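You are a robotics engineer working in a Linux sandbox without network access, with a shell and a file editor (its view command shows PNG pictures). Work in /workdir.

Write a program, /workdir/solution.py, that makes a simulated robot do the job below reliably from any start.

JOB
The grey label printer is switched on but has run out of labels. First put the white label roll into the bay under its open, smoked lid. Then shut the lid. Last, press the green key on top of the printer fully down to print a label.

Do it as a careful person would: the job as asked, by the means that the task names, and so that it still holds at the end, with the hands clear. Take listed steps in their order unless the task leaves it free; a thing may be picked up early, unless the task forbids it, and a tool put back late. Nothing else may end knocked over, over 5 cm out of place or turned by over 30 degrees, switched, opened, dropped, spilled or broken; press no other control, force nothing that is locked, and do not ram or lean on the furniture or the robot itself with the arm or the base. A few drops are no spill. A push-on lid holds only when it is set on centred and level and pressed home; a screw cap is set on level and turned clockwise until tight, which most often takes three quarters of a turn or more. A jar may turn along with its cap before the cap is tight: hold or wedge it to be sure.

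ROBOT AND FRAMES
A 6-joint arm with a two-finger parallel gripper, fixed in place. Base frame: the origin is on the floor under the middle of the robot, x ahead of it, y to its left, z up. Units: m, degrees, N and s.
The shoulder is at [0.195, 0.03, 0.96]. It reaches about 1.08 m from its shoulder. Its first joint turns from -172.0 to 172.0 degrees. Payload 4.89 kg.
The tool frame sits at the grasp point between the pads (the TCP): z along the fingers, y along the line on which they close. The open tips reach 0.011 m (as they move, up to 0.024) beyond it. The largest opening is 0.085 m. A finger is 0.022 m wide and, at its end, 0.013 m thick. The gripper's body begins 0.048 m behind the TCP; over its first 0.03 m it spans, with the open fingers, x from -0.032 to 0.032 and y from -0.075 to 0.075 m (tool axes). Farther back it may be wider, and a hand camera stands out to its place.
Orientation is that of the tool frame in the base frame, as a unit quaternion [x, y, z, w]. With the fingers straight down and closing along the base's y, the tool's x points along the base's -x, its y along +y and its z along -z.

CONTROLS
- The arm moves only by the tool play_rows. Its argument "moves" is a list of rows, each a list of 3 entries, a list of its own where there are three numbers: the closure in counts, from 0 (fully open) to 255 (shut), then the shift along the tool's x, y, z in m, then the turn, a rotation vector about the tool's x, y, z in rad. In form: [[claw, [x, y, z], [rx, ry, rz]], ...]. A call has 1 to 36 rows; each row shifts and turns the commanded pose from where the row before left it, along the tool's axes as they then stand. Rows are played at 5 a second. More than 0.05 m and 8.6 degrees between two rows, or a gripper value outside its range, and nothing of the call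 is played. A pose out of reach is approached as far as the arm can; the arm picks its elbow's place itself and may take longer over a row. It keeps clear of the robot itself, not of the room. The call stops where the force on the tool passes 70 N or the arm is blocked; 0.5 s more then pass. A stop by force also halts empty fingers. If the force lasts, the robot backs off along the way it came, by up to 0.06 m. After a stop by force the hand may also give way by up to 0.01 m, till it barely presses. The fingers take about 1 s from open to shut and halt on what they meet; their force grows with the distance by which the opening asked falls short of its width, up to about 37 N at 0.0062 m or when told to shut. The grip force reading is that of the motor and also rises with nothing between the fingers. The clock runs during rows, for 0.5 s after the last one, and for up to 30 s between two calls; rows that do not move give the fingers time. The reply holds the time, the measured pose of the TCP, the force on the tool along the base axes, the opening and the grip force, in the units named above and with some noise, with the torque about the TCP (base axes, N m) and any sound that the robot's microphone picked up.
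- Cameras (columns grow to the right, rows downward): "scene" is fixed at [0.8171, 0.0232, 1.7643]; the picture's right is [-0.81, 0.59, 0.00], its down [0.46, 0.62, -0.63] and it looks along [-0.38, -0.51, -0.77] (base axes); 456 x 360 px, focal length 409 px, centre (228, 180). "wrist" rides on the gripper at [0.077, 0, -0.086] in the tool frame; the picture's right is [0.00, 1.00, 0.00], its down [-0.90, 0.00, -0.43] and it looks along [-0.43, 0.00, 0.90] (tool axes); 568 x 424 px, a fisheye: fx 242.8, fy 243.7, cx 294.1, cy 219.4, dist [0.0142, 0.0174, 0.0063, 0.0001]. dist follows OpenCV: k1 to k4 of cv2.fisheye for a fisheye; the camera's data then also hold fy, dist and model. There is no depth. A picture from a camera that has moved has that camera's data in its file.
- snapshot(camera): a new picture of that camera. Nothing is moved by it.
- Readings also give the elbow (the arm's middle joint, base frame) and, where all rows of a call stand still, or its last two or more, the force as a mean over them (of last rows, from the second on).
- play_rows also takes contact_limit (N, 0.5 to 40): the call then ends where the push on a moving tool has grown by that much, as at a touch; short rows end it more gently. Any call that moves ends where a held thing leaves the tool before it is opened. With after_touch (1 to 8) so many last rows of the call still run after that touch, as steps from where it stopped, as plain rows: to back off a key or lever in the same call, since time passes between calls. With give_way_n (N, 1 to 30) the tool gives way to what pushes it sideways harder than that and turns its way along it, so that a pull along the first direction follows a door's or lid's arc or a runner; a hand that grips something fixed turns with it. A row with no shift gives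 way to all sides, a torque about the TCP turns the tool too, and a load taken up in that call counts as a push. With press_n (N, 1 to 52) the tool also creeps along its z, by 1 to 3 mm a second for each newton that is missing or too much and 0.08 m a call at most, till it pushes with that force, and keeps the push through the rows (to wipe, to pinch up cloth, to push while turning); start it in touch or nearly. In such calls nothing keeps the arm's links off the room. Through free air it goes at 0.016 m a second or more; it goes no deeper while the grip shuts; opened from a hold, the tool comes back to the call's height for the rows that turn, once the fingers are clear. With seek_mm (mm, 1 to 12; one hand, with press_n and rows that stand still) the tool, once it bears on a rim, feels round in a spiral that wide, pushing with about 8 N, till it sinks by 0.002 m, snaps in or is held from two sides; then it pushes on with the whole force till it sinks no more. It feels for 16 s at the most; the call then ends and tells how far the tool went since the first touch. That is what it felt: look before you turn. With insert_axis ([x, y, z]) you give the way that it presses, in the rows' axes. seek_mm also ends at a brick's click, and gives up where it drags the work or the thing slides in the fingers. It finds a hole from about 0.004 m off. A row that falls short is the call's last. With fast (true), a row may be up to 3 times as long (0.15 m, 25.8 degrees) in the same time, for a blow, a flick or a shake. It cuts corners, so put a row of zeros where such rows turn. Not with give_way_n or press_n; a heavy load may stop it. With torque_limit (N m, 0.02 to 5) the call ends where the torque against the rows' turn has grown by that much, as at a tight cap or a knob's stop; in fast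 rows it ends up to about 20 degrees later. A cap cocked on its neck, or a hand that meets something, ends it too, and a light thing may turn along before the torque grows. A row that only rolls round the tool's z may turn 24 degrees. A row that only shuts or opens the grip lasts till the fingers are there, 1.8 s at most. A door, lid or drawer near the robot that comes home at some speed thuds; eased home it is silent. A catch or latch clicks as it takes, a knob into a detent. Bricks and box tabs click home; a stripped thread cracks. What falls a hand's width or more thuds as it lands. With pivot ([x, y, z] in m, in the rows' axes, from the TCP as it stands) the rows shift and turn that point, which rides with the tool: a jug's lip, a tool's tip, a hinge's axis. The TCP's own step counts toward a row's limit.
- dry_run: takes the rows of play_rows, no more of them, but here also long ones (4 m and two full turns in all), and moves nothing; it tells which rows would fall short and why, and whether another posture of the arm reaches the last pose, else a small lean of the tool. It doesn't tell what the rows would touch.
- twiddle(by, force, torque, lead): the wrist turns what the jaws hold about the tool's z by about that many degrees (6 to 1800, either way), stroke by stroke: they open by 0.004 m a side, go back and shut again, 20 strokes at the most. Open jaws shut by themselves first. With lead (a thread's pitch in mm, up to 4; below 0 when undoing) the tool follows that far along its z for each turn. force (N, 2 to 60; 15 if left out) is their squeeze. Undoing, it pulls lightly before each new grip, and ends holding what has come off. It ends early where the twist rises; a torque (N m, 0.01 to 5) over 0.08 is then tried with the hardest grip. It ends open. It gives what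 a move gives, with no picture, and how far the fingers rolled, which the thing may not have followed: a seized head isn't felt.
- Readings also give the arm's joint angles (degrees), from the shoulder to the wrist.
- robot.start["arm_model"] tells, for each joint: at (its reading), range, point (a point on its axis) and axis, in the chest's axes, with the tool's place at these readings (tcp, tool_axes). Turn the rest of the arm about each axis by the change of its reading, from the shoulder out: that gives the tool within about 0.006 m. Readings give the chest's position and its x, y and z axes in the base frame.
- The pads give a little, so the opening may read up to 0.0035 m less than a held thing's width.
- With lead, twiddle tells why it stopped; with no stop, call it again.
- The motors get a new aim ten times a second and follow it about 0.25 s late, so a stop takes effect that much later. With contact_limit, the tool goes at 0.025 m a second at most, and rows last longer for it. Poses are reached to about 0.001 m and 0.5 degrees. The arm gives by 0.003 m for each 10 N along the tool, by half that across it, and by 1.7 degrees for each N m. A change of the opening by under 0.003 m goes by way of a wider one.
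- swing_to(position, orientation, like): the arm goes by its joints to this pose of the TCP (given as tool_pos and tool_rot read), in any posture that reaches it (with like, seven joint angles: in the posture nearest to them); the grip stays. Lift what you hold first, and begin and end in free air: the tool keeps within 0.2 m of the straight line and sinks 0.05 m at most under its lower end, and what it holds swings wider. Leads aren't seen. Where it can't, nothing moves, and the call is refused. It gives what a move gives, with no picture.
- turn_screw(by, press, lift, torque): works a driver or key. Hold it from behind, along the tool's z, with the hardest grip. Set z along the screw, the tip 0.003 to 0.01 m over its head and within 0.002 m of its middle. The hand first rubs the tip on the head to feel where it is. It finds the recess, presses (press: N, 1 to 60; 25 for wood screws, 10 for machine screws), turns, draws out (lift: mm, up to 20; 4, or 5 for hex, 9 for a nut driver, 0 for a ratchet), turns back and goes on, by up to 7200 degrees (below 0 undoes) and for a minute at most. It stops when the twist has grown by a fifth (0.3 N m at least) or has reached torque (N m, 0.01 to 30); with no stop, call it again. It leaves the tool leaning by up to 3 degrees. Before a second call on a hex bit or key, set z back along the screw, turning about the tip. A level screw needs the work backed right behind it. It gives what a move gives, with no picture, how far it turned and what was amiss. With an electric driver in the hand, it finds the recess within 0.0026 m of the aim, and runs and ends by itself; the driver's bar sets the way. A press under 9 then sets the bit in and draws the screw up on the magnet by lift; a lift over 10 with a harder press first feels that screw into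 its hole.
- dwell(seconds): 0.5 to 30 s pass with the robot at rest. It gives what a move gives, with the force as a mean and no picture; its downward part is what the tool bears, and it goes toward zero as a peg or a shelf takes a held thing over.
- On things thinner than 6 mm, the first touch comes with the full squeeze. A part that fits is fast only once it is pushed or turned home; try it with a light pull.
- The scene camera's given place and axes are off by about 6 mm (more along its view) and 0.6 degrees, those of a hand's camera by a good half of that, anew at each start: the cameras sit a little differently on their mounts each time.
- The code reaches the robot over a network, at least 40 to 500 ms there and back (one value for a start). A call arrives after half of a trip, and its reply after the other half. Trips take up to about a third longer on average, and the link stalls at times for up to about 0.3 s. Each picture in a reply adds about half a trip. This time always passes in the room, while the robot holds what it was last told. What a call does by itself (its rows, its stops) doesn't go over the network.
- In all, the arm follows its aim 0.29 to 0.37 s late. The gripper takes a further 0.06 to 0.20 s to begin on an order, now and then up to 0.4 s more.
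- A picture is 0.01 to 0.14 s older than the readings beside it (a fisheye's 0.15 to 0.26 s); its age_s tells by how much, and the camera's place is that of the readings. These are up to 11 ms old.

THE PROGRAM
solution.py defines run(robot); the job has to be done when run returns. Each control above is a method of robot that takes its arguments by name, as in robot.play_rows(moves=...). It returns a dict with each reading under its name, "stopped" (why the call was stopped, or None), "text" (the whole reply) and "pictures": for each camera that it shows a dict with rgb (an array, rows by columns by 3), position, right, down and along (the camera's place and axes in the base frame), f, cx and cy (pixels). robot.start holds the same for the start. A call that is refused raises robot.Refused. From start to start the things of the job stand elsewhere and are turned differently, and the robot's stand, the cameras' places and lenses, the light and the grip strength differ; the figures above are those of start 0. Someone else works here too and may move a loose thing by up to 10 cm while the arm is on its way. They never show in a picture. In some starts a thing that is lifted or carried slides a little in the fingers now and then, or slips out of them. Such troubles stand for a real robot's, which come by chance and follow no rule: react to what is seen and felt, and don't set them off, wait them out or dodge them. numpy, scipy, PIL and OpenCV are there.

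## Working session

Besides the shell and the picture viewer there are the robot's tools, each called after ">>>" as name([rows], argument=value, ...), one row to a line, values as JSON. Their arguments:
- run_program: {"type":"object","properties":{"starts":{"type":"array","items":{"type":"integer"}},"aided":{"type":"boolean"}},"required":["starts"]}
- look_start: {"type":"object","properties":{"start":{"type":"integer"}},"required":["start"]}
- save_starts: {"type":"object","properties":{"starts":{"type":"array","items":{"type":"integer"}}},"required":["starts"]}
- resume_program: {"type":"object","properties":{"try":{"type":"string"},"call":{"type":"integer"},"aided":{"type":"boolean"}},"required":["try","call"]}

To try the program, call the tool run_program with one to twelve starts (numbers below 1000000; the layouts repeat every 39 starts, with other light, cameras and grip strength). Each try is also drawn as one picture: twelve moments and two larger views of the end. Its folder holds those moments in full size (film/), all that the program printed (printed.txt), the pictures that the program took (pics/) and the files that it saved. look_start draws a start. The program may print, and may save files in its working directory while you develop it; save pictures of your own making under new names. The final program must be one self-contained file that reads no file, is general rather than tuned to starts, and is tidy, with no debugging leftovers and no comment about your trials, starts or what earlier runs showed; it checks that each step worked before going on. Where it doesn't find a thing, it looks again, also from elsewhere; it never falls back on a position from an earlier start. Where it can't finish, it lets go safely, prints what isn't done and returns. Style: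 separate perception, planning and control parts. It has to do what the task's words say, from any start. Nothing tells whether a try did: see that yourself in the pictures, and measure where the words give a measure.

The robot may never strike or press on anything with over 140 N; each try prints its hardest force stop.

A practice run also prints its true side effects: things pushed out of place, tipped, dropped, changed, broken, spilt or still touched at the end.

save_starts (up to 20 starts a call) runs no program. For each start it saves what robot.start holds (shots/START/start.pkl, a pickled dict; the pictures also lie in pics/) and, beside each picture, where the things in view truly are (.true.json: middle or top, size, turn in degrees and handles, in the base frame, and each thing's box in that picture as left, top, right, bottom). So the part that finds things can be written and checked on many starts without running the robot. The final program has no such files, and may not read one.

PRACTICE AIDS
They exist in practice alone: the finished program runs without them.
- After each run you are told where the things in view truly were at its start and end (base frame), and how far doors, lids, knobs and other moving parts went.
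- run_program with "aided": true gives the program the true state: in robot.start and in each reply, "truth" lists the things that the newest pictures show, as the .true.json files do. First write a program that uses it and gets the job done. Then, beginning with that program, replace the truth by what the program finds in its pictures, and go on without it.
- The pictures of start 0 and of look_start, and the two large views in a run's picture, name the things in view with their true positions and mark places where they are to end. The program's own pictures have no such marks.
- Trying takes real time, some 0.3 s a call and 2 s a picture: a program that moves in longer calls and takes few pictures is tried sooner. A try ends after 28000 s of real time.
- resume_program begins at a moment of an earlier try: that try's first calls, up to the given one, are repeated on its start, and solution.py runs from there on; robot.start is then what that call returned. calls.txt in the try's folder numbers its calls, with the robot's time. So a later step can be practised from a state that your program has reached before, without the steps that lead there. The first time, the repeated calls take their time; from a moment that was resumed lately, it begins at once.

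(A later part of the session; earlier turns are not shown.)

```bash
cd /workdir; ls; ls src dev; wc -l src/*.py; cat dev/build.sh; cat dev/scen.py; tail -30 solution.py
```

```text
dev
pics
runs
shots
solution.py
src
start0
dev:
build.sh
cam.py
data.py
hand.py
head.py
lay.py
m1.py
runs.py
scen.py
sheet0.png
sheet1.png
sheet2.png
sheet3.png
sol.py
summ.py
t.png
t1.py
t10.py
t11.py
t12.py
t13.py
t14.py
t15.py
t16.py
t17.py
t2.png
t2.py
t3.py
t4.py
t5.py
t6.py
t7.py
t8.py
t9.py
tile.py
tr.sh
viz.py

src:
a_geometry.py
b_perception.py
c_planning.py
d_control.py
e_job.py
z_debug.py
  215 src/a_geometry.py
  457 src/b_perception.py
  324 src/c_planning.py
  136 src/d_control.py
  342 src/e_job.py
   67 src/z_debug.py
 1541 total
cd /workdir; cat src/[a-e]_*.py > dev/sol.py
if [ "$1" = final ]; then cp dev/sol.py solution.py; else cat dev/sol.py src/z_debug.py > solution.py; fi

def run(robot):
    job = Job(robot); job.measure_printer(); P = job.printer; arm = job.arm
    job.places = bare_places(P, job.look_into_bay())
    roll = job.find_roll()
    kind = SCEN[int(abs(robot.start['tool_pos'][0]) * 1e4) % len(SCEN)] if isinstance(SCEN, list) else SCEN.get(round(robot.start['tool_pos'][0], 2))
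    print('scenario', kind)
    real = holds
    def only(f):
        globals()['holds'] = lambda r: (h for h in real(r) if f(h))
    if kind[0] == 'up':
        only(lambda h: h[3] > .05 and abs(h[1].axes[2, 1]) < .01 and -.66 < h[1].axes[2, 0] < -.5)
        job.pick_up(roll); globals()['holds'] = real
        axis = job.load.axes[:, 0]; pitch = wrap(2 * np.arctan2(-axis[2], axis[0])) / 2 - 90 * DEG
        place = P.frame.place(np.array([*kind[1], 21.5]) * MM); f = job.kinematics.outward(place) + np.pi
        tool = tool_pose(place, f, lean_towards(f, pitch)); tool = tool.shifted(-tool.axes @ job.load.position)
    else:
        if kind[0] == 'side': only(lambda h: h[3] > .05)
        job.pick_up(roll); globals()['holds'] = real
        place = P.frame.place(np.array([*kind[1], 26]) * MM); f = P.heading + kind[2] * DEG
        tool = tool_pose(place, f, lean_towards(f, kind[3] * DEG)); tool = tool.shifted(-tool.axes @ job.load.position)
        if kind[1][1] > 100 and abs(kind[1][0]) < 60:
            job.lay_down(); job.swing_lid(100 * DEG, 50 * DEG); arm.withdraw(.05); arm.set_gap(OPEN_GAP); job.look_at_printer()
            if kind[0] == 'side': only(lambda h: h[3] > .05 and abs(h[1].axes[2, 0]) < .01)
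            job.pick_up(job.find_roll()); globals()['holds'] = real
            tool = tool_pose(place, f, lean_towards(f, kind[3] * DEG)); tool = tool.shifted(-tool.axes @ job.load.position)
    job.clutter = []
    hover, near, goal = job.travel([job.planner().variant(.064).approach(tool, .002)])
    arm.follow([[near]], .015); arm.feel([goal, goal.shifted(-.008 * Z)], 2); arm.set_gap(arm.gap + .012); arm.follow([[near, hover]], .015)
    job.look_into_bay(); job.roll = None; print('set up at', arm.reading['t'])
    steps = [('put the roll into the bay', job.load_roll, 6), ('shut the lid', job.shut_lid, 4), ('press the print key', job.press_key, 3)]
    while steps and job.attempt(*steps[0][1:]): steps.pop(0)
    job.finish(); print(steps)
    roll = job.find_roll()
    kind = SCEN[int(abs(robot.start['tool_pos'][0]) * 1e4) % len(SCEN)] if isinstance(SCEN, list) else SCEN.get(round(robot.start['tool_pos'][0], 2))
    print('scenario', kind)
    real = holds
    def only(f):
        globals()['holds'] = lambda r: (h for h in real(r) if f(h))
    if kind[0] == 'up':
        only(lambda h: h[3] > .05 and abs(h[1].axes[2, 1]) < .01 and -.66 < h[1].axes[2, 0] < -.5)
        job.pick_up(roll); globals()['holds'] = real
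        axis = job.load.axes[:, 0]; pitch = wrap(2 * np.arctan2(-axis[2], axis[0])) / 2 - 90 * DEG
        place = P.frame.place(np.array([*kind[1], 21.5]) * MM); f = job.kinematics.outward(place) + np.pi
        tool = tool_pose(place, f, lean_towards(f, pitch)); tool = tool.shifted(-tool.axes @ job.load.position)
    else:
        if kind[0] == 'side': only(lambda h: h[3] > .05)
        job.pick_up(roll); globals()['holds'] = real
        place = P.frame.place(np.array([*kind[1], 26]) * MM); f = P.heading + kind[2] * DEG
        tool = tool_pose(place, f, lean_towards(f, kind[3] * DEG)); tool = tool.shifted(-tool.axes @ job.load.position)
        if kind[1][1] > 100 and abs(kind[1][0]) < 60:
            job.lay_down(); job.swing_lid(100 * DEG, 50 * DEG); arm.withdraw(.05); arm.set_gap(OPEN_GAP); job.look_at_printer()
            if kind[0] == 'side': only(lambda h: h[3] > .05 and abs(h[1].axes[2, 0]) < .01)
            job.pick_up(job.find_roll()); globals()['holds'] = real
            tool = tool_pose(place, f, lean_towards(f, kind[3] * DEG)); tool = tool.shifted(-tool.axes @ job.load.position)
    job.clutter = []
    hover, near, goal = job.travel([job.planner().variant(.064).approach(tool, .0002)])
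    arm.follow([[near]], .015); arm.feel([goal, goal.shifted(-.008 * Z)], 2); arm.set_gap(arm.gap + .012); arm.follow([[near, hover]], .015)
    job.look_into_bay(); job.roll = None; print('set up at', arm.reading['t'])
    steps = [('put the roll into the bay', job.load_roll, 6), ('shut the lid', job.shut_lid, 4), ('press the print key', job.press_key, 3)]
    while steps and job.attempt(*steps[0][1:]): steps.pop(0)
    job.finish(); print(steps)
SCEN={0.45:('up',(-150,-20)), 0.38:('side',(-2,141),165,0), 0.42:('end',(0,145),180,0)}
```

```bash
cd /workdir; cat src/a_geometry.py src/b_perception.py
```

```text
"""Load a label printer: put the roll into the bay, shut the lid, press the print key.

The file has five parts: geometry, perception, planning, control and the job itself.
Lengths are in metres and angles in radians; tables of dimensions are given in millimetres.
"""
import contextlib
import copy
import functools
import itertools
from dataclasses import dataclass
from typing import NamedTuple

import cv2
import numpy as np
from scipy import ndimage
from scipy.spatial.transform import Rotation

# ======================================================================================
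# Geometry
# ======================================================================================

MM = 1e-3
DEG = np.pi / 180
X, Y, Z = np.eye(3)

COUNTER_HEIGHT = 0.92          # nominal; the printer's foot gives the measured one

ROLL_RADIUS = 26 * MM
ROLL_WIDTH = 43 * MM


def unit(vectors):
    return vectors / np.maximum(np.linalg.norm(vectors, axis=-1, keepdims=True), 1e-12)


def wrap(angle):
    return (angle + np.pi) % (2 * np.pi) - np.pi


def bearing(vector):
    return np.arctan2(vector[1], vector[0])


def turn(axis, angle):
    return cv2.Rodrigues(np.asarray(axis, float) * angle)[0]


class Pose:
    """A frame: its origin and its axes (the columns of a matrix)."""

    def __init__(self, position, axes=np.eye(3)):
        self.position = np.array(position, float)
        self.axes = np.array(axes, float)

    def __matmul__(self, other):
        return Pose(self.place(other.position), self.axes @ other.axes)

    def inverse(self):
        return Pose(-self.position @ self.axes, self.axes.T)

    def place(self, points):
        """Points given in this frame, in the frame around it."""
        return np.asarray(points) @ self.axes.T + self.position

    def local(self, points):
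        return (np.asarray(points) - self.position) @ self.axes

    def shifted(self, shift):
        return Pose(self.position + shift, self.axes)

    def nudged(self, step):
        """Moved by a step (shift and rotation vector) along its own axes."""
        return self @ Pose(step[:3], turn(step[3:6], 1))

    def step_to(self, other):
        relative = self.inverse() @ other
        return np.r_[relative.position, Rotation.from_matrix(relative.axes).as_rotvec()]

    def distance(self, other):
        return np.linalg.norm(other.position - self.position)

    def angle(self, other):
        return np.linalg.norm(self.step_to(other)[3:])

    def resembles(self, other):
        return self.distance(other) < 14 * MM and self.angle(other) < 14 * DEG


class Solid:
    """Boxes that are aligned with one frame; each is (x0, x1, y0, y1, z0, z1) in millimetres."""

    def __init__(self, frame, boxes):
        self.frame = frame
        bounds = np.array(boxes, float).reshape(-1, 3, 2) * MM
        self.low, self.high = bounds.min(2), bounds.max(2)

    def hides(self, eye, points, beyond=1.0):
        """Whether the line from the eye to each point (or so many times as far) meets a box."""
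        origin = self.frame.local(eye)
        rays = (self.frame.local(points) - origin)[:, None] + 1e-12
        first, second = (self.low - origin) / rays, (self.high - origin) / rays
        enter, leave = np.minimum(first, second).max(2), np.maximum(first, second).min(2)
        return ((enter < leave) & (leave > 0) & (enter < beyond)).any(1)

    def distance(self, points):
        local = self.frame.local(points)[:, None]
        outside = np.maximum(np.maximum(self.low - local, local - self.high), 0)
        return np.linalg.norm(outside, axis=2).min(1)

    def skin(self, spacing=12 * MM):
        """Points spread over the faces of the boxes."""
        points = []
        for low, high in zip(self.low, self.high):
            ticks = [np.linspace(a, b, int((b - a) / spacing) + 2) for a, b in zip(low, high)]
            grid = np.stack(np.meshgrid(*ticks), -1).reshape(-1, 3)
            points.append(grid[((grid == low) | (grid == high)).any(1)])
        return self.frame.place(np.vstack(points))


def stands_upright(roll):
    """The roll's frame has its origin in the middle and its x along the axis."""
    return abs(roll.axes[2, 0]) > np.cos(45 * DEG)


def resting_roll(place, level, yaw=None):
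    """The roll at rest on a level: lying with its axis at `yaw`, or else standing on an end."""
    if yaw is None:
        return Pose([*place[:2], level + ROLL_WIDTH / 2], turn(Y, -90 * DEG))
    return Pose([*place[:2], level + ROLL_RADIUS], turn(Z, yaw))


def settled(roll, level):
    """The roll brought to rest on a level, the way up that it is."""
    return resting_roll(roll.position, level,
                        None if stands_upright(roll) else bearing(roll.axes[:, 0]))


def roll_shift(before, after):
    """How far the roll's rim has moved between two frames."""
    askew = np.arccos(min(abs(before.axes[:, 0] @ after.axes[:, 0]), 1))
    return before.distance(after) + ROLL_RADIUS * askew


def roll_distance(roll, points):
    local = roll.local(points)
    beyond = [np.abs(local[:, 0]) - ROLL_WIDTH / 2, np.hypot(*local[:, 1:].T) - ROLL_RADIUS]
    return np.hypot(*np.maximum(beyond, 0))


def roll_solid(roll):
    return Solid(roll, [(-22, 22, -26, 26, -15, 15), (-22, 22, -15, 15, -26, 26),
                        (-22, 22, -21, 21, -21, 21)])


def finger_reach(gap):
    """How far the finger tips stand out beyond the TCP at this opening."""
    return np.interp(gap, [0, 43 * MM, 62 * MM, 85 * MM], [24 * MM, 22 * MM, 19 * MM, 11 * MM])


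def hand_solid(tool, gap, with_camera=True):
    pad, tip = gap / 2 / MM, finger_reach(gap) / MM
    boxes = [(-32, 32, -42, 42, -80, -48), (-42, 42, -42, 42, -240, -80),
             (-58, -30, -18, 18, -125, -85)]
    for side in (-1, 1):
        boxes += [(-11, 11, side * pad, side * (pad + 14), tip - 38, tip),
                  (-20, 20, side * pad, side * (pad + 16), -95, tip - 38),
                  (-14, 14, side * pad, side * (pad + 34), -60, tip - 40),
                  (-17, 17, side * pad, side * 80, -95, -33)]
    return Solid(tool, boxes + [(42, 100, -16, 16, -120, -78)] * with_camera)


class Printer:
    """The printer's frame: origin under its middle, y from the keys to the lid's hinge, z up."""

    TOP = 78 * MM
    BAY = np.array([0, 50, 12]) * MM           # middle of the bay's floor
    BAY_HALF_SIZE = np.array([35, 39]) * MM
    KEY = np.array([28, -25, 83]) * MM         # middle of the key's top
    KEY_TRAVEL = 2 * MM
    HINGE = np.array([0, 100, 82]) * MM
    LID_OPEN = 95 * DEG
    LID_TIPPED = 50 * DEG                      # leaves room for the hand behind the printer

    def __init__(self, frame, lid_angle=LID_OPEN):
        self.frame = frame
        self.lid_angle = lid_angle

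    @property
    def level(self):
        return self.frame.position[2]

    @property
    def heading(self):
        return bearing(self.frame.axes[:, 1])

    def lid_frame(self, angle):
        """Origin on the hinge, -y along the lid, z out of its outer face."""
        return self.frame @ Pose(self.HINGE, turn(X, -angle))

    def body(self):
        return Solid(self.frame, [(-55, 55, -100, 100, 0, 10), (-55, 55, -50, 100, 0, 78),
                                  (-27, -12, -32, -18, 78, 90), (16, 40, -33, -17, 78, 83)])

    def lid(self):
        return Solid(self.lid_frame(self.lid_angle),
                     [(-52, 52, -92, 0, -4, 4), (-18, 18, -102, -86, 0, 11)])

    def solids(self):
        return [self.body(), self.lid()]

    def bay_holds(self, point):
        local = self.frame.local(point) - self.BAY
        return np.all(np.abs(local[:2]) < self.BAY_HALF_SIZE) and local[2] < self.TOP - self.BAY[2]


# ======================================================================================
# Perception
# ======================================================================================

SURE, LIKELY = 0.8, 0.62       # shares of an outline that must lie on edges of the picture
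RESTING_HEIGHTS = np.array([0, 10, 40, 78]) * MM      # a fallen roll may lie on something


class View:
    """A picture with its camera. `hand` is the gripper as it stood, where it rides the camera."""

    FISHEYE_LIMIT = 63 * DEG

    def __init__(self, picture, hand=None, mount=np.zeros(6)):
        self.picture, self.hand = picture, hand
        axes = np.column_stack([picture['right'], picture['down'], picture['along']])
        self.camera = Pose(picture['position'], axes).nudged(mount)
        self.rgb = np.asarray(picture['rgb'], np.float32)
        self.white = cv2.GaussianBlur(self.rgb.min(2), (0, 0), 0.6)
        self.red = cv2.GaussianBlur(self.rgb[..., 0], (0, 0), 0.6)

    def remounted(self, step):
        """The same picture, with the camera's place corrected by a step along its axes."""
        view = copy.copy(self)
        view.camera = self.camera.nudged(step)
        return view

    @property
    def eye(self):
        return self.camera.position

    def project(self, points, camera=None):
        local = (camera or self.camera).local(points)
        lens = self.picture
        if 'dist' in lens:
            radius = np.maximum(np.hypot(local[..., 0], local[..., 1]), 1e-9)
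            theta = np.arctan2(radius, local[..., 2])
            scale = theta * np.polyval([*lens['dist'][::-1], 1], theta ** 2) / radius
        else:
            scale = 1 / np.maximum(local[..., 2], 1e-6)
        focal = [lens['f'], lens.get('fy', lens['f'])]
        return local[..., :2] * scale[..., None] * focal + [lens['cx'], lens['cy']]

    def sees(self, points, solids=()):
        pixels = self.project(points)
        seen = np.all((pixels > 3) & (pixels < np.array(self.white.shape[::-1]) - 4), axis=1)
        seen &= unit(self.camera.local(points))[:, 2] > np.cos(self.FISHEYE_LIMIT)
        for solid in [*solids, *filter(None, [self.hand])]:
            seen &= ~solid.hides(self.eye, points)
        return seen


def sample(image, pixels):
    return ndimage.map_coordinates(image, [pixels[..., 1], pixels[..., 0]], order=1, mode='nearest')


@dataclass
class Outline:
    """Points on a thing's edges, in its own frame, with the edges' direction and darker side."""
    points: np.ndarray
    along: np.ndarray
    darker: np.ndarray

    def __getitem__(self, keep):
        return Outline(self.points[keep], self.along[keep], self.darker[keep])

    @staticmethod
    def join(parts):
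        return Outline(*(np.vstack(column) for column in zip(*parts)))


def straight_edge(start, end, darker, spacing=3 * MM):
    start, end = np.array(start) * MM, np.array(end) * MM
    points = np.linspace(start, end, int(np.linalg.norm(end - start) / spacing) + 2)
    return points, np.tile(unit(end - start), (len(points), 1)), np.tile(darker, (len(points), 1))


# An edge of the printer: its ends, its darker side, and the side it must be seen from.
PRINTER_EDGES = [
    ((55, -46, 76), (55, 6, 76), X, -X), ((-55, -46, 76), (-55, 6, 76), -X, X),           # body
    ((55, 15, 76), (55, 94, 76), X, -X), ((-55, 15, 76), (-55, 94, 76), -X, X),
    ((55, -95, 9), (55, -54, 9), X, -X), ((-55, -95, 9), (-55, -54, 9), -X, X),           # tray
    ((-50, -100, 9), (50, -100, 9), -Y, Y),
    ((-45, -33, 78), (-30, -33, 78), Y, Z), ((-45, -17.4, 78), (-30, -17.4, 78), -Y, Z),  # switch
    ((-47.8, -30, 78), (-47.8, -20, 78), X, Z), ((-4, -30, 78), (-4, -20, 78), -X, Z),
    ((20, -33, 80), (36, -33, 80), Y, Z), ((20, -17, 80), (36, -17, 80), -Y, Z),          # key
    ((16, -29, 80), (16, -21, 80), X, Z), ((40.2, -29, 80), (40.2, -21, 80), -X, Z),
    ((-30, 9.3, 76), (30, 9.3, 76), Y, -Y),                                               # bay
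]

# The printer's top as patches, each painted over the last: x0, x1, y0, y1, paleness, weight.
PRINTER_PATCHES = [
    (-72, 72, -50, 100, 0.2, 0.5), (-55, 55, -50, 100, 1.0, 1.0), (-36, 36, 10, 100, 0.5, 0.3),
    (-48, -4, -33, -17, 0.2, 3.0), (-27, -12, -33, -17, 1.0, 1.0), (16, 40, -33, -17, 0.25, 3.0),
]


def printer_outline(frame, view, solids):
    eye = frame.local(view.eye)
    parts = [straight_edge(start, end, darker) for start, end, darker, side in PRINTER_EDGES
             if unit(eye - np.array(start) * MM) @ side > 0.03]
    if not parts:
        return Outline(*np.zeros((3, 0, 3)))
    outline = Outline.join(parts)
    lifted = frame.place(outline.points + 3 * MM * unit(eye - outline.points) + 2 * MM * Z)
    own = Solid(frame, [(-55, 55, -50, 100, 0, 78), (-27, -12, -32, -18, 78, 90)])
    return outline[view.sees(lifted, [own, *solids])]


def roll_outline(frame, view, solids, with_ends=False):
    """The border of the roll's curved side, with or without the end that shows; or of its upper
    end, where it stands upright."""
    eye = frame.local(view.eye)
    angles = np.linspace(0, 2 * np.pi, 56, endpoint=False)
    radial = np.column_stack([0 * angles, np.cos(angles), np.sin(angles)])
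    side_shows = radial @ eye > ROLL_RADIUS
    end = X * ROLL_WIDTH / 2
    if stands_upright(frame) and not with_ends:
        parts = [(radial * ROLL_RADIUS + np.sign(eye[0]) * end, np.cross(X, radial), radial)]
    else:
        parts = []
        for sign in (-1, 1):
            end_counts = with_ends and sign * eye[0] > end[0]
            rim = radial[side_shows != end_counts]
            parts.append((rim * ROLL_RADIUS + sign * end, np.cross(X, rim),
                          rim if end_counts else 0 * rim + sign * X))
            if side_shows.any():
                spread = np.arccos(ROLL_RADIUS / np.hypot(*eye[1:]))
                grazing = turn(X, np.arctan2(eye[2], eye[1]) + sign * spread) @ Y
                line = [(grazing * ROLL_RADIUS + share * end) / MM for share in (-0.88, 0.88)]
                parts.append(straight_edge(*line, grazing))
    outline = Outline.join(parts)
    return outline[view.sees(frame.place(outline.points + 2 * MM * outline.darker), solids)]


def find_steps(view, frame, outline, reach):
    """Across each outline point, the strongest step from pale to dark within `reach` pixels.

    Returns where the steps are, their directions, and their contrast (0 to 1)."""
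    points = frame.place(outline.points)
    pixels = view.project(points)
    along = unit(view.project(frame.place(outline.points + MM * outline.along)) - pixels)
    darker = view.project(frame.place(outline.points + MM * outline.darker)) - pixels
    across = along[:, ::-1] * [1, -1]
    across *= np.where((across * darker).sum(1) < 0, -1, 1)[:, None]
    offsets = np.arange(-reach - 3, reach + 3.1, 0.5)
    lines = pixels[:, None] + offsets[:, None] * across[:, None]
    profile = sum(sample(view.red, lines + k * along[:, None]) for k in (-1, 0, 1)) / 3
    drop, offsets = profile[:, 2:-6] - profile[:, 6:-2], offsets[4:-4]
    best = 1 + (drop * np.exp(-0.5 * (offsets / (1.5 * reach)) ** 2))[:, 1:-1].argmax(1)
    rows = np.arange(len(best))
    before, peak, after = (drop[rows, best + k] for k in (-1, 0, 1))
    vertex = np.clip(0.5 * (before - after) / np.minimum(before - 2 * peak + after, -1e-3), -1, 1)
    pale, dark = profile[rows, best], profile[rows, best + 8]
    contrast = np.clip((pale - dark) / (pale + 15), 0, 1)
    return pixels + (offsets[best] + 0.5 * vertex)[:, None] * across, across, contrast


@dataclass
class Fit:
    frame: Pose
    mount: np.ndarray      # further correction of the camera's place on the hand
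    support: float         # share of the visible outline that lies on an edge of the picture
    count: int             # number of visible outline points

    @property
    def merit(self):
        return self.support * min(self.count / 55, 1)


def fit_outline(outline_of, frame, views, slack, solids=(), mount_slack=np.zeros(6),
                reaches=(8, 5, 3, 2, 2)):
    """Move a thing's frame, within `slack`, till its outline lies on the pictures' edges.

    With `mount_slack`, the camera's place on the hand is fitted along with it."""
    spread = np.r_[slack, mount_slack, 0.4]        # the last unknown is the edges' bloom in pixels
    free = np.flatnonzero(spread)
    state = np.zeros(13)

    def misses(state, matches):
        moved = frame.nudged(state[:6])
        return np.concatenate([
            ((view.project(moved.place(points), view.camera.nudged(state[6:12])) - found)
             * across).sum(1) + state[12] for view, points, found, across, _ in matches])

    for reach in reaches:
        moved, matches = frame.nudged(state[:6]), []
        for view in views:
            corrected = view.remounted(state[6:12])
            outline = outline_of(moved, corrected, solids)
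            matches.append((view, outline.points, *find_steps(corrected, moved, outline, reach)))
        contrast = np.concatenate([match[4] for match in matches])
        if len(contrast) < 12:
            return Fit(moved, state[6:12], 0.0, len(contrast))
        for _ in range(3):
            miss = misses(state, matches)
            slopes = np.column_stack([
                misses(state + 1e-3 * spread * (np.arange(13) == i), matches) - miss
                for i in free]) / 1e-3
            weight = np.clip(contrast / 0.3, 0, 1) ** 2 / (1 + (miss / (0.3 * reach)) ** 2)
            normal = slopes.T @ (weight[:, None] * slopes) + np.eye(len(free))
            pull = slopes.T @ (weight * miss) + state[free] / spread[free]
            state[free] -= np.linalg.solve(normal, pull) * spread[free]
    on_edge = (np.abs(misses(state, matches)) < 1.2) & (contrast > 0.12)
    return Fit(frame.nudged(state[:6]), state[6:12], on_edge.mean(), len(on_edge))


def square(middle, half_size, height):
    """A grid of points on a level plane."""
    ticks = np.arange(-half_size, half_size, Plan.STEP)
    xs, ys = np.meshgrid(middle[0] + ticks, middle[1] + ticks)
    return np.dstack([xs, ys, np.full_like(xs, height)])


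class Plan:
    """A picture laid flat on a grid of points."""

    STEP = 4 * MM

    def __init__(self, view, points, solids=()):
        self.points = points
        self.seen = view.sees(points.reshape(-1, 3), solids).reshape(points.shape[:2])
        self.white = sample(view.white, view.project(points))

    def edges(self):
        """The slope of the relative paleness along both axes."""
        return np.dstack(np.gradient(np.log(self.white + 20))) * self.seen[..., None]

    def likeness(self, pattern, weight):
        """Normalised correlation with a pattern at every place, over what the camera saw."""
        def gather(image, kernel):
            return cv2.filter2D(np.float32(image * self.seen), -1, np.float32(kernel * weight),
                                borderType=cv2.BORDER_CONSTANT)
        total = np.maximum(gather(1, 1), 1e-3)
        mean, pattern_mean = gather(self.white, 1) / total, gather(1, pattern) / total
        variance = np.maximum(gather(self.white ** 2, 1) / total - mean ** 2, 0) + 15 ** 2
        pattern_variance = np.maximum(gather(1, pattern ** 2) / total - pattern_mean ** 2, 0.02)
        covariance = gather(self.white, pattern) / total - mean * pattern_mean
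        return covariance / np.sqrt(variance * pattern_variance) * np.sqrt(total / weight.sum())

    def peaks(self, score, count, least):
        tops = (score == cv2.dilate(score, np.ones((11, 11)))) & (score > least)
        return sorted(zip(*np.nonzero(tops)), key=lambda cell: -score[cell])[:count]

    @classmethod
    def stencil(cls, radius):
        ticks = np.arange(-int(radius / cls.STEP), int(radius / cls.STEP) + 1) * cls.STEP / MM
        return np.meshgrid(ticks, ticks)


def printer_candidates(view, level, middle, half_size, lid_shut=False):
    """Frames at which the picture looks like the printer's top, the likeliest first."""
    plan = Plan(view, square(middle, half_size, level + Printer.TOP))
    xs, ys = Plan.stencil(0.125)
    yaws, scores = np.arange(0, 360, 10) * DEG, []
    for yaw in yaws:
        x, y = xs * np.cos(yaw) + ys * np.sin(yaw), ys * np.cos(yaw) - xs * np.sin(yaw)
        pattern, weight = np.zeros((2, *xs.shape))
        for x0, x1, y0, y1, paleness, share in PRINTER_PATCHES:
            inside = (x > x0) & (x < x1) & (y > y0) & (y < y1)
            pattern[inside], weight[inside] = paleness, share
        if lid_shut:
            pattern[y > 10] = 0.25
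        scores.append(plan.likeness(pattern, weight))
    best = np.argmax(scores, axis=0)
    return [Pose(plan.points[cell] - Printer.TOP * Z, turn(Z, yaws[best[cell]]))
            for cell in plan.peaks(np.max(scores, axis=0), 3, 0.35)]


def roll_candidates(view, level, middle, half_size, solids):
    """Places where the picture shows a pale spot of the roll's size, the likeliest first."""
    plan = Plan(view, square(middle, half_size, level + ROLL_RADIUS), solids)
    radius = np.hypot(*Plan.stencil(0.055))
    core, ring = radius < 22, (radius > 38) & (radius < 55)
    score = plan.likeness(1.0 * core, core / core.sum() + ring / ring.sum())
    pale = cv2.blur(plan.white * plan.seen, (7, 7))
    return [plan.points[cell] for cell in plan.peaks(score * pale / pale.max(), 6, 0.15)]


def fit_printer(printer, view, hidden_by=(), reaches=(10, 6, 4, 3, 2, 2)):
    return fit_outline(printer_outline, printer.frame, [view], [0.02, 0.02, 0, 0, 0, 0.2],
                       [printer.lid(), *hidden_by], reaches=reaches)


def search_printer(view, level, middle, half_size, lid_angle=Printer.LID_OPEN, hidden_by=()):
    """The printer, if the picture shows it within this square of the room."""
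    fits = [fit_printer(Printer(frame, lid_angle), view, hidden_by, reaches=(5, 3, 2, 2))
            for frame in printer_candidates(view, level, middle, half_size, lid_angle == 0)]
    best = max(fits, key=lambda fit: fit.merit, default=None)
    return Printer(best.frame, lid_angle) if best and best.merit > SURE else None


def track_printer(printer, view, hidden_by=()):
    """The printer where it was or, if it has been moved, nearby; None if it isn't seen."""
    fit = fit_printer(printer, view, hidden_by)
    if fit.merit > SURE:
        return Printer(fit.frame, printer.lid_angle)
    place = printer.frame.position
    return search_printer(view, place[2], place, 0.3, printer.lid_angle, hidden_by)


def calibrate(printer, views):
    """Fit the printer and the camera's true place on the hand to views from several sides."""
    mount_slack = np.r_[np.array([4, 4, 6]) * MM, np.full(3, 0.5 * DEG)]
    return fit_outline(printer_outline, printer.frame, views, [0.02, 0.02, 2 * MM, 0, 0, 0.2],
                       [printer.lid()], mount_slack, reaches=(12, 8, 5, 3, 2, 2))


def bay_is_covered(printer, view):
    """Whether the dark lid hides the pale rails on both sides of the bay."""
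    def paleness(x, ys):
        points = np.column_stack([np.full(9, x), np.linspace(*ys, 9), np.full(9, 78)]) * MM
        return np.median(sample(view.white, view.project(printer.frame.place(points))))
    return all(paleness(x, (18, 40)) < 0.75 * paleness(x, (-12, -4)) for x in (-42, 42))


def fit_roll(roll, views, solids, slack):
    pixel = np.linalg.norm(roll.position - views[0].eye) / views[0].picture['f']
    reaches = np.maximum(np.array([10, 7, 4, 2, 1]) * MM / pixel, 2.5)
    outlines = [functools.partial(roll_outline, with_ends=with_ends) for with_ends in (False, True)]
    return max((fit_outline(outline_of, roll, views, slack, solids, reaches=reaches)
                for outline_of in outlines), key=lambda fit: fit.merit)


def fit_resting_roll(roll, views, solids, rise=1.5 * MM, tilt=0):
    if stands_upright(roll):
        return fit_roll(roll, views, solids, [rise, 0.02, 0.02, 0, tilt, tilt])
    return fit_roll(roll, views, solids, [0.02, 0.02, rise, 0, tilt, 0.5])


def fit_roll_near(place, level, view, solids):
    """The best fit of the roll around a place, however it rests there."""
    return max((fit_resting_roll(resting_roll(place, level, yaw), [view], solids)
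                for yaw in (None, *np.arange(0, 180, 30) * DEG)), key=lambda fit: fit.merit)


def roll_likeness(fit, view, solids):
    """The merit of a fit, lowered where the thing isn't white or would be inside another."""
    if any(solid.distance([fit.frame.position])[0] < 18 * MM for solid in solids):
        return 0.0
    xs, ys = np.meshgrid(*[np.linspace(-12, 12, 5) * MM] * 2)
    top = fit.frame.position + np.column_stack([xs.ravel(), ys.ravel(), np.full(25, 22 * MM)])
    colour = [np.median(sample(view.rgb[..., k], view.project(top))) for k in range(3)]
    return fit.merit - 2 * max(1 - min(colour) / (max(colour) + 1) - 0.18, 0)


def search_roll(view, level, middle, half_size, solids, count):
    """Whatever may be the roll within this square of the room: (likeness, frame), best first."""
    fits = [fit_roll_near(place, level, view, solids)
            for place in roll_candidates(view, level, middle, half_size, solids)[:count]]
    return sorted(((roll_likeness(fit, view, solids), fit.frame) for fit in fits),
                  key=lambda found: -found[0])


def track_roll(roll, view, printer, trusted=True):
    """The roll in a close picture, where it was expected or nearby; None if it isn't seen.

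    Where a trusted earlier sighting had it, less evidence will do than anywhere else."""
    solids = printer.solids()
    fit = fit_resting_roll(roll, [view], solids)
    likeness = roll_likeness(fit, view, solids)
    if likeness > SURE:
        return fit.frame
    for height in RESTING_HEIGHTS:
        found = search_roll(view, printer.level + height, roll.position, 0.2, solids, 2)
        if found and found[0][0] > SURE:
            return found[0][1]
    if trusted and likeness > LIKELY and roll_shift(roll, fit.frame) < 25 * MM:
        return fit.frame
    return None


def confirm_roll(roll, views, printer):
    """The roll as several views place it; None if they disagree, or show a flat thing."""
    solids = printer.solids()
    fit = fit_resting_roll(roll, views, solids, rise=0.02, tilt=0.03)
    resting = settled(fit.frame, printer.level)
    height = fit.frame.position[2] - resting.position[2]
    if fit.merit < (SURE + LIKELY) / 2 or height < -6 * MM:
        return None
    return fit.frame if height > 3.5 * MM else fit_resting_roll(resting, views, solids, 0).frame


class Relief:
    """Whatever stands on the counter around a place, other than the known things.

    Along each ray of the first view, an edge lies at the height where all views agree on it."""

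    HALF_SIZE, RISE = 0.3, 8 * MM

    def __init__(self, views, level, middle, known):
        ground = square(middle, self.HALF_SIZE, level)
        points = self.edge_points(views, ground)
        for solid in known:
            points = points[solid.distance(points) > 14 * MM]
        self.corner, self.cell = ground[0, 0], np.array([Plan.STEP, Plan.STEP, self.RISE])
        shape = np.array([*ground.shape[:2], 40])
        tops = np.zeros(shape, bool)
        tops[tuple(np.clip(np.rint(self.cells(points)), 0, shape - 1).astype(int).T)] = True
        pieces = ndimage.label(ndimage.binary_dilation(tops))[0] * tops
        tops &= np.bincount(pieces.ravel())[pieces] >= 20
        filled = np.maximum.accumulate(tops[..., ::-1], axis=2)[..., ::-1]
        self.field = (ndimage.distance_transform_edt(~filled, self.cell) if filled.any()
                      else np.ones(shape))

    def edge_points(self, views, ground):
        eye = views[0].eye
        layers = np.array([ground + (eye - ground) * height / (eye[2] - ground[0, 0, 2])
                           for height in np.arange(0, 0.21, self.RISE)])
        scores = np.array([self.agreement([Plan(view, layer) for view in views])
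                           for layer in layers])
        lowest = (scores > scores.max(0) - 0.04).argmax(0)
        found = (scores.max(0) > 0.6) & (lowest > 2)
        return layers[(lowest[found], *np.nonzero(found))]

    @staticmethod
    def agreement(plans):
        """How well the edges of these plans coincide at each place, from -1 to 1."""
        def around(image):
            return cv2.GaussianBlur(image, (0, 0), 1.3)
        edges = [plan.edges() for plan in plans]
        edges = np.array([edge / np.sqrt(around((edge ** 2).sum(2)) + 0.025 ** 2)[..., None]
                          for edge in edges])
        count = sum(plan.seen for plan in plans)
        products = (edges.sum(0) ** 2).sum(2) - (edges ** 2).sum((0, 3))
        return around(products) / np.maximum(count * (count - 1), 6)

    def cells(self, points):
        return (points - self.corner) / self.cell

    def distance(self, points):
        return ndimage.map_coordinates(self.field, self.cells(points).T, order=1, cval=1.0)


def bare_places(printer, view):
    """The places beside the printer where the picture shows the least on the counter."""
    plan = Plan(view, square(printer.frame.position, 0.3, printer.level), printer.solids())
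    clutter = np.where(plan.seen, (plan.edges() ** 2).sum(2), 0.01)
    places = [printer.frame.place(np.array([x, y, 0]) * MM)
              for x in (-155, 155) for y in (-40, -10, 20, 50, 80)]
    return sorted(places, key=lambda place: np.mean(
        clutter[np.linalg.norm(plan.points - place, axis=2) < 60 * MM]))[:6]


def roll_in_bay(printer, view):
    floor = printer.frame.place(Printer.BAY)
    fits = [fit_roll_near(floor + printer.frame.axes @ Y * offset, floor[2], view, [printer.lid()])
            for offset in (-8 * MM, 8 * MM)]
    return any(fit.merit > LIKELY and printer.bay_holds(fit.frame.position) for fit in fits)


def held_roll(expected, view):
    """The roll between the fingers, where it may have slid."""
    fit = fit_roll(expected, [view], [], [1 * MM, 0.01, 0.01, 0, 0.03, 0.03])
    return fit.frame if fit.merit > LIKELY else expected
```

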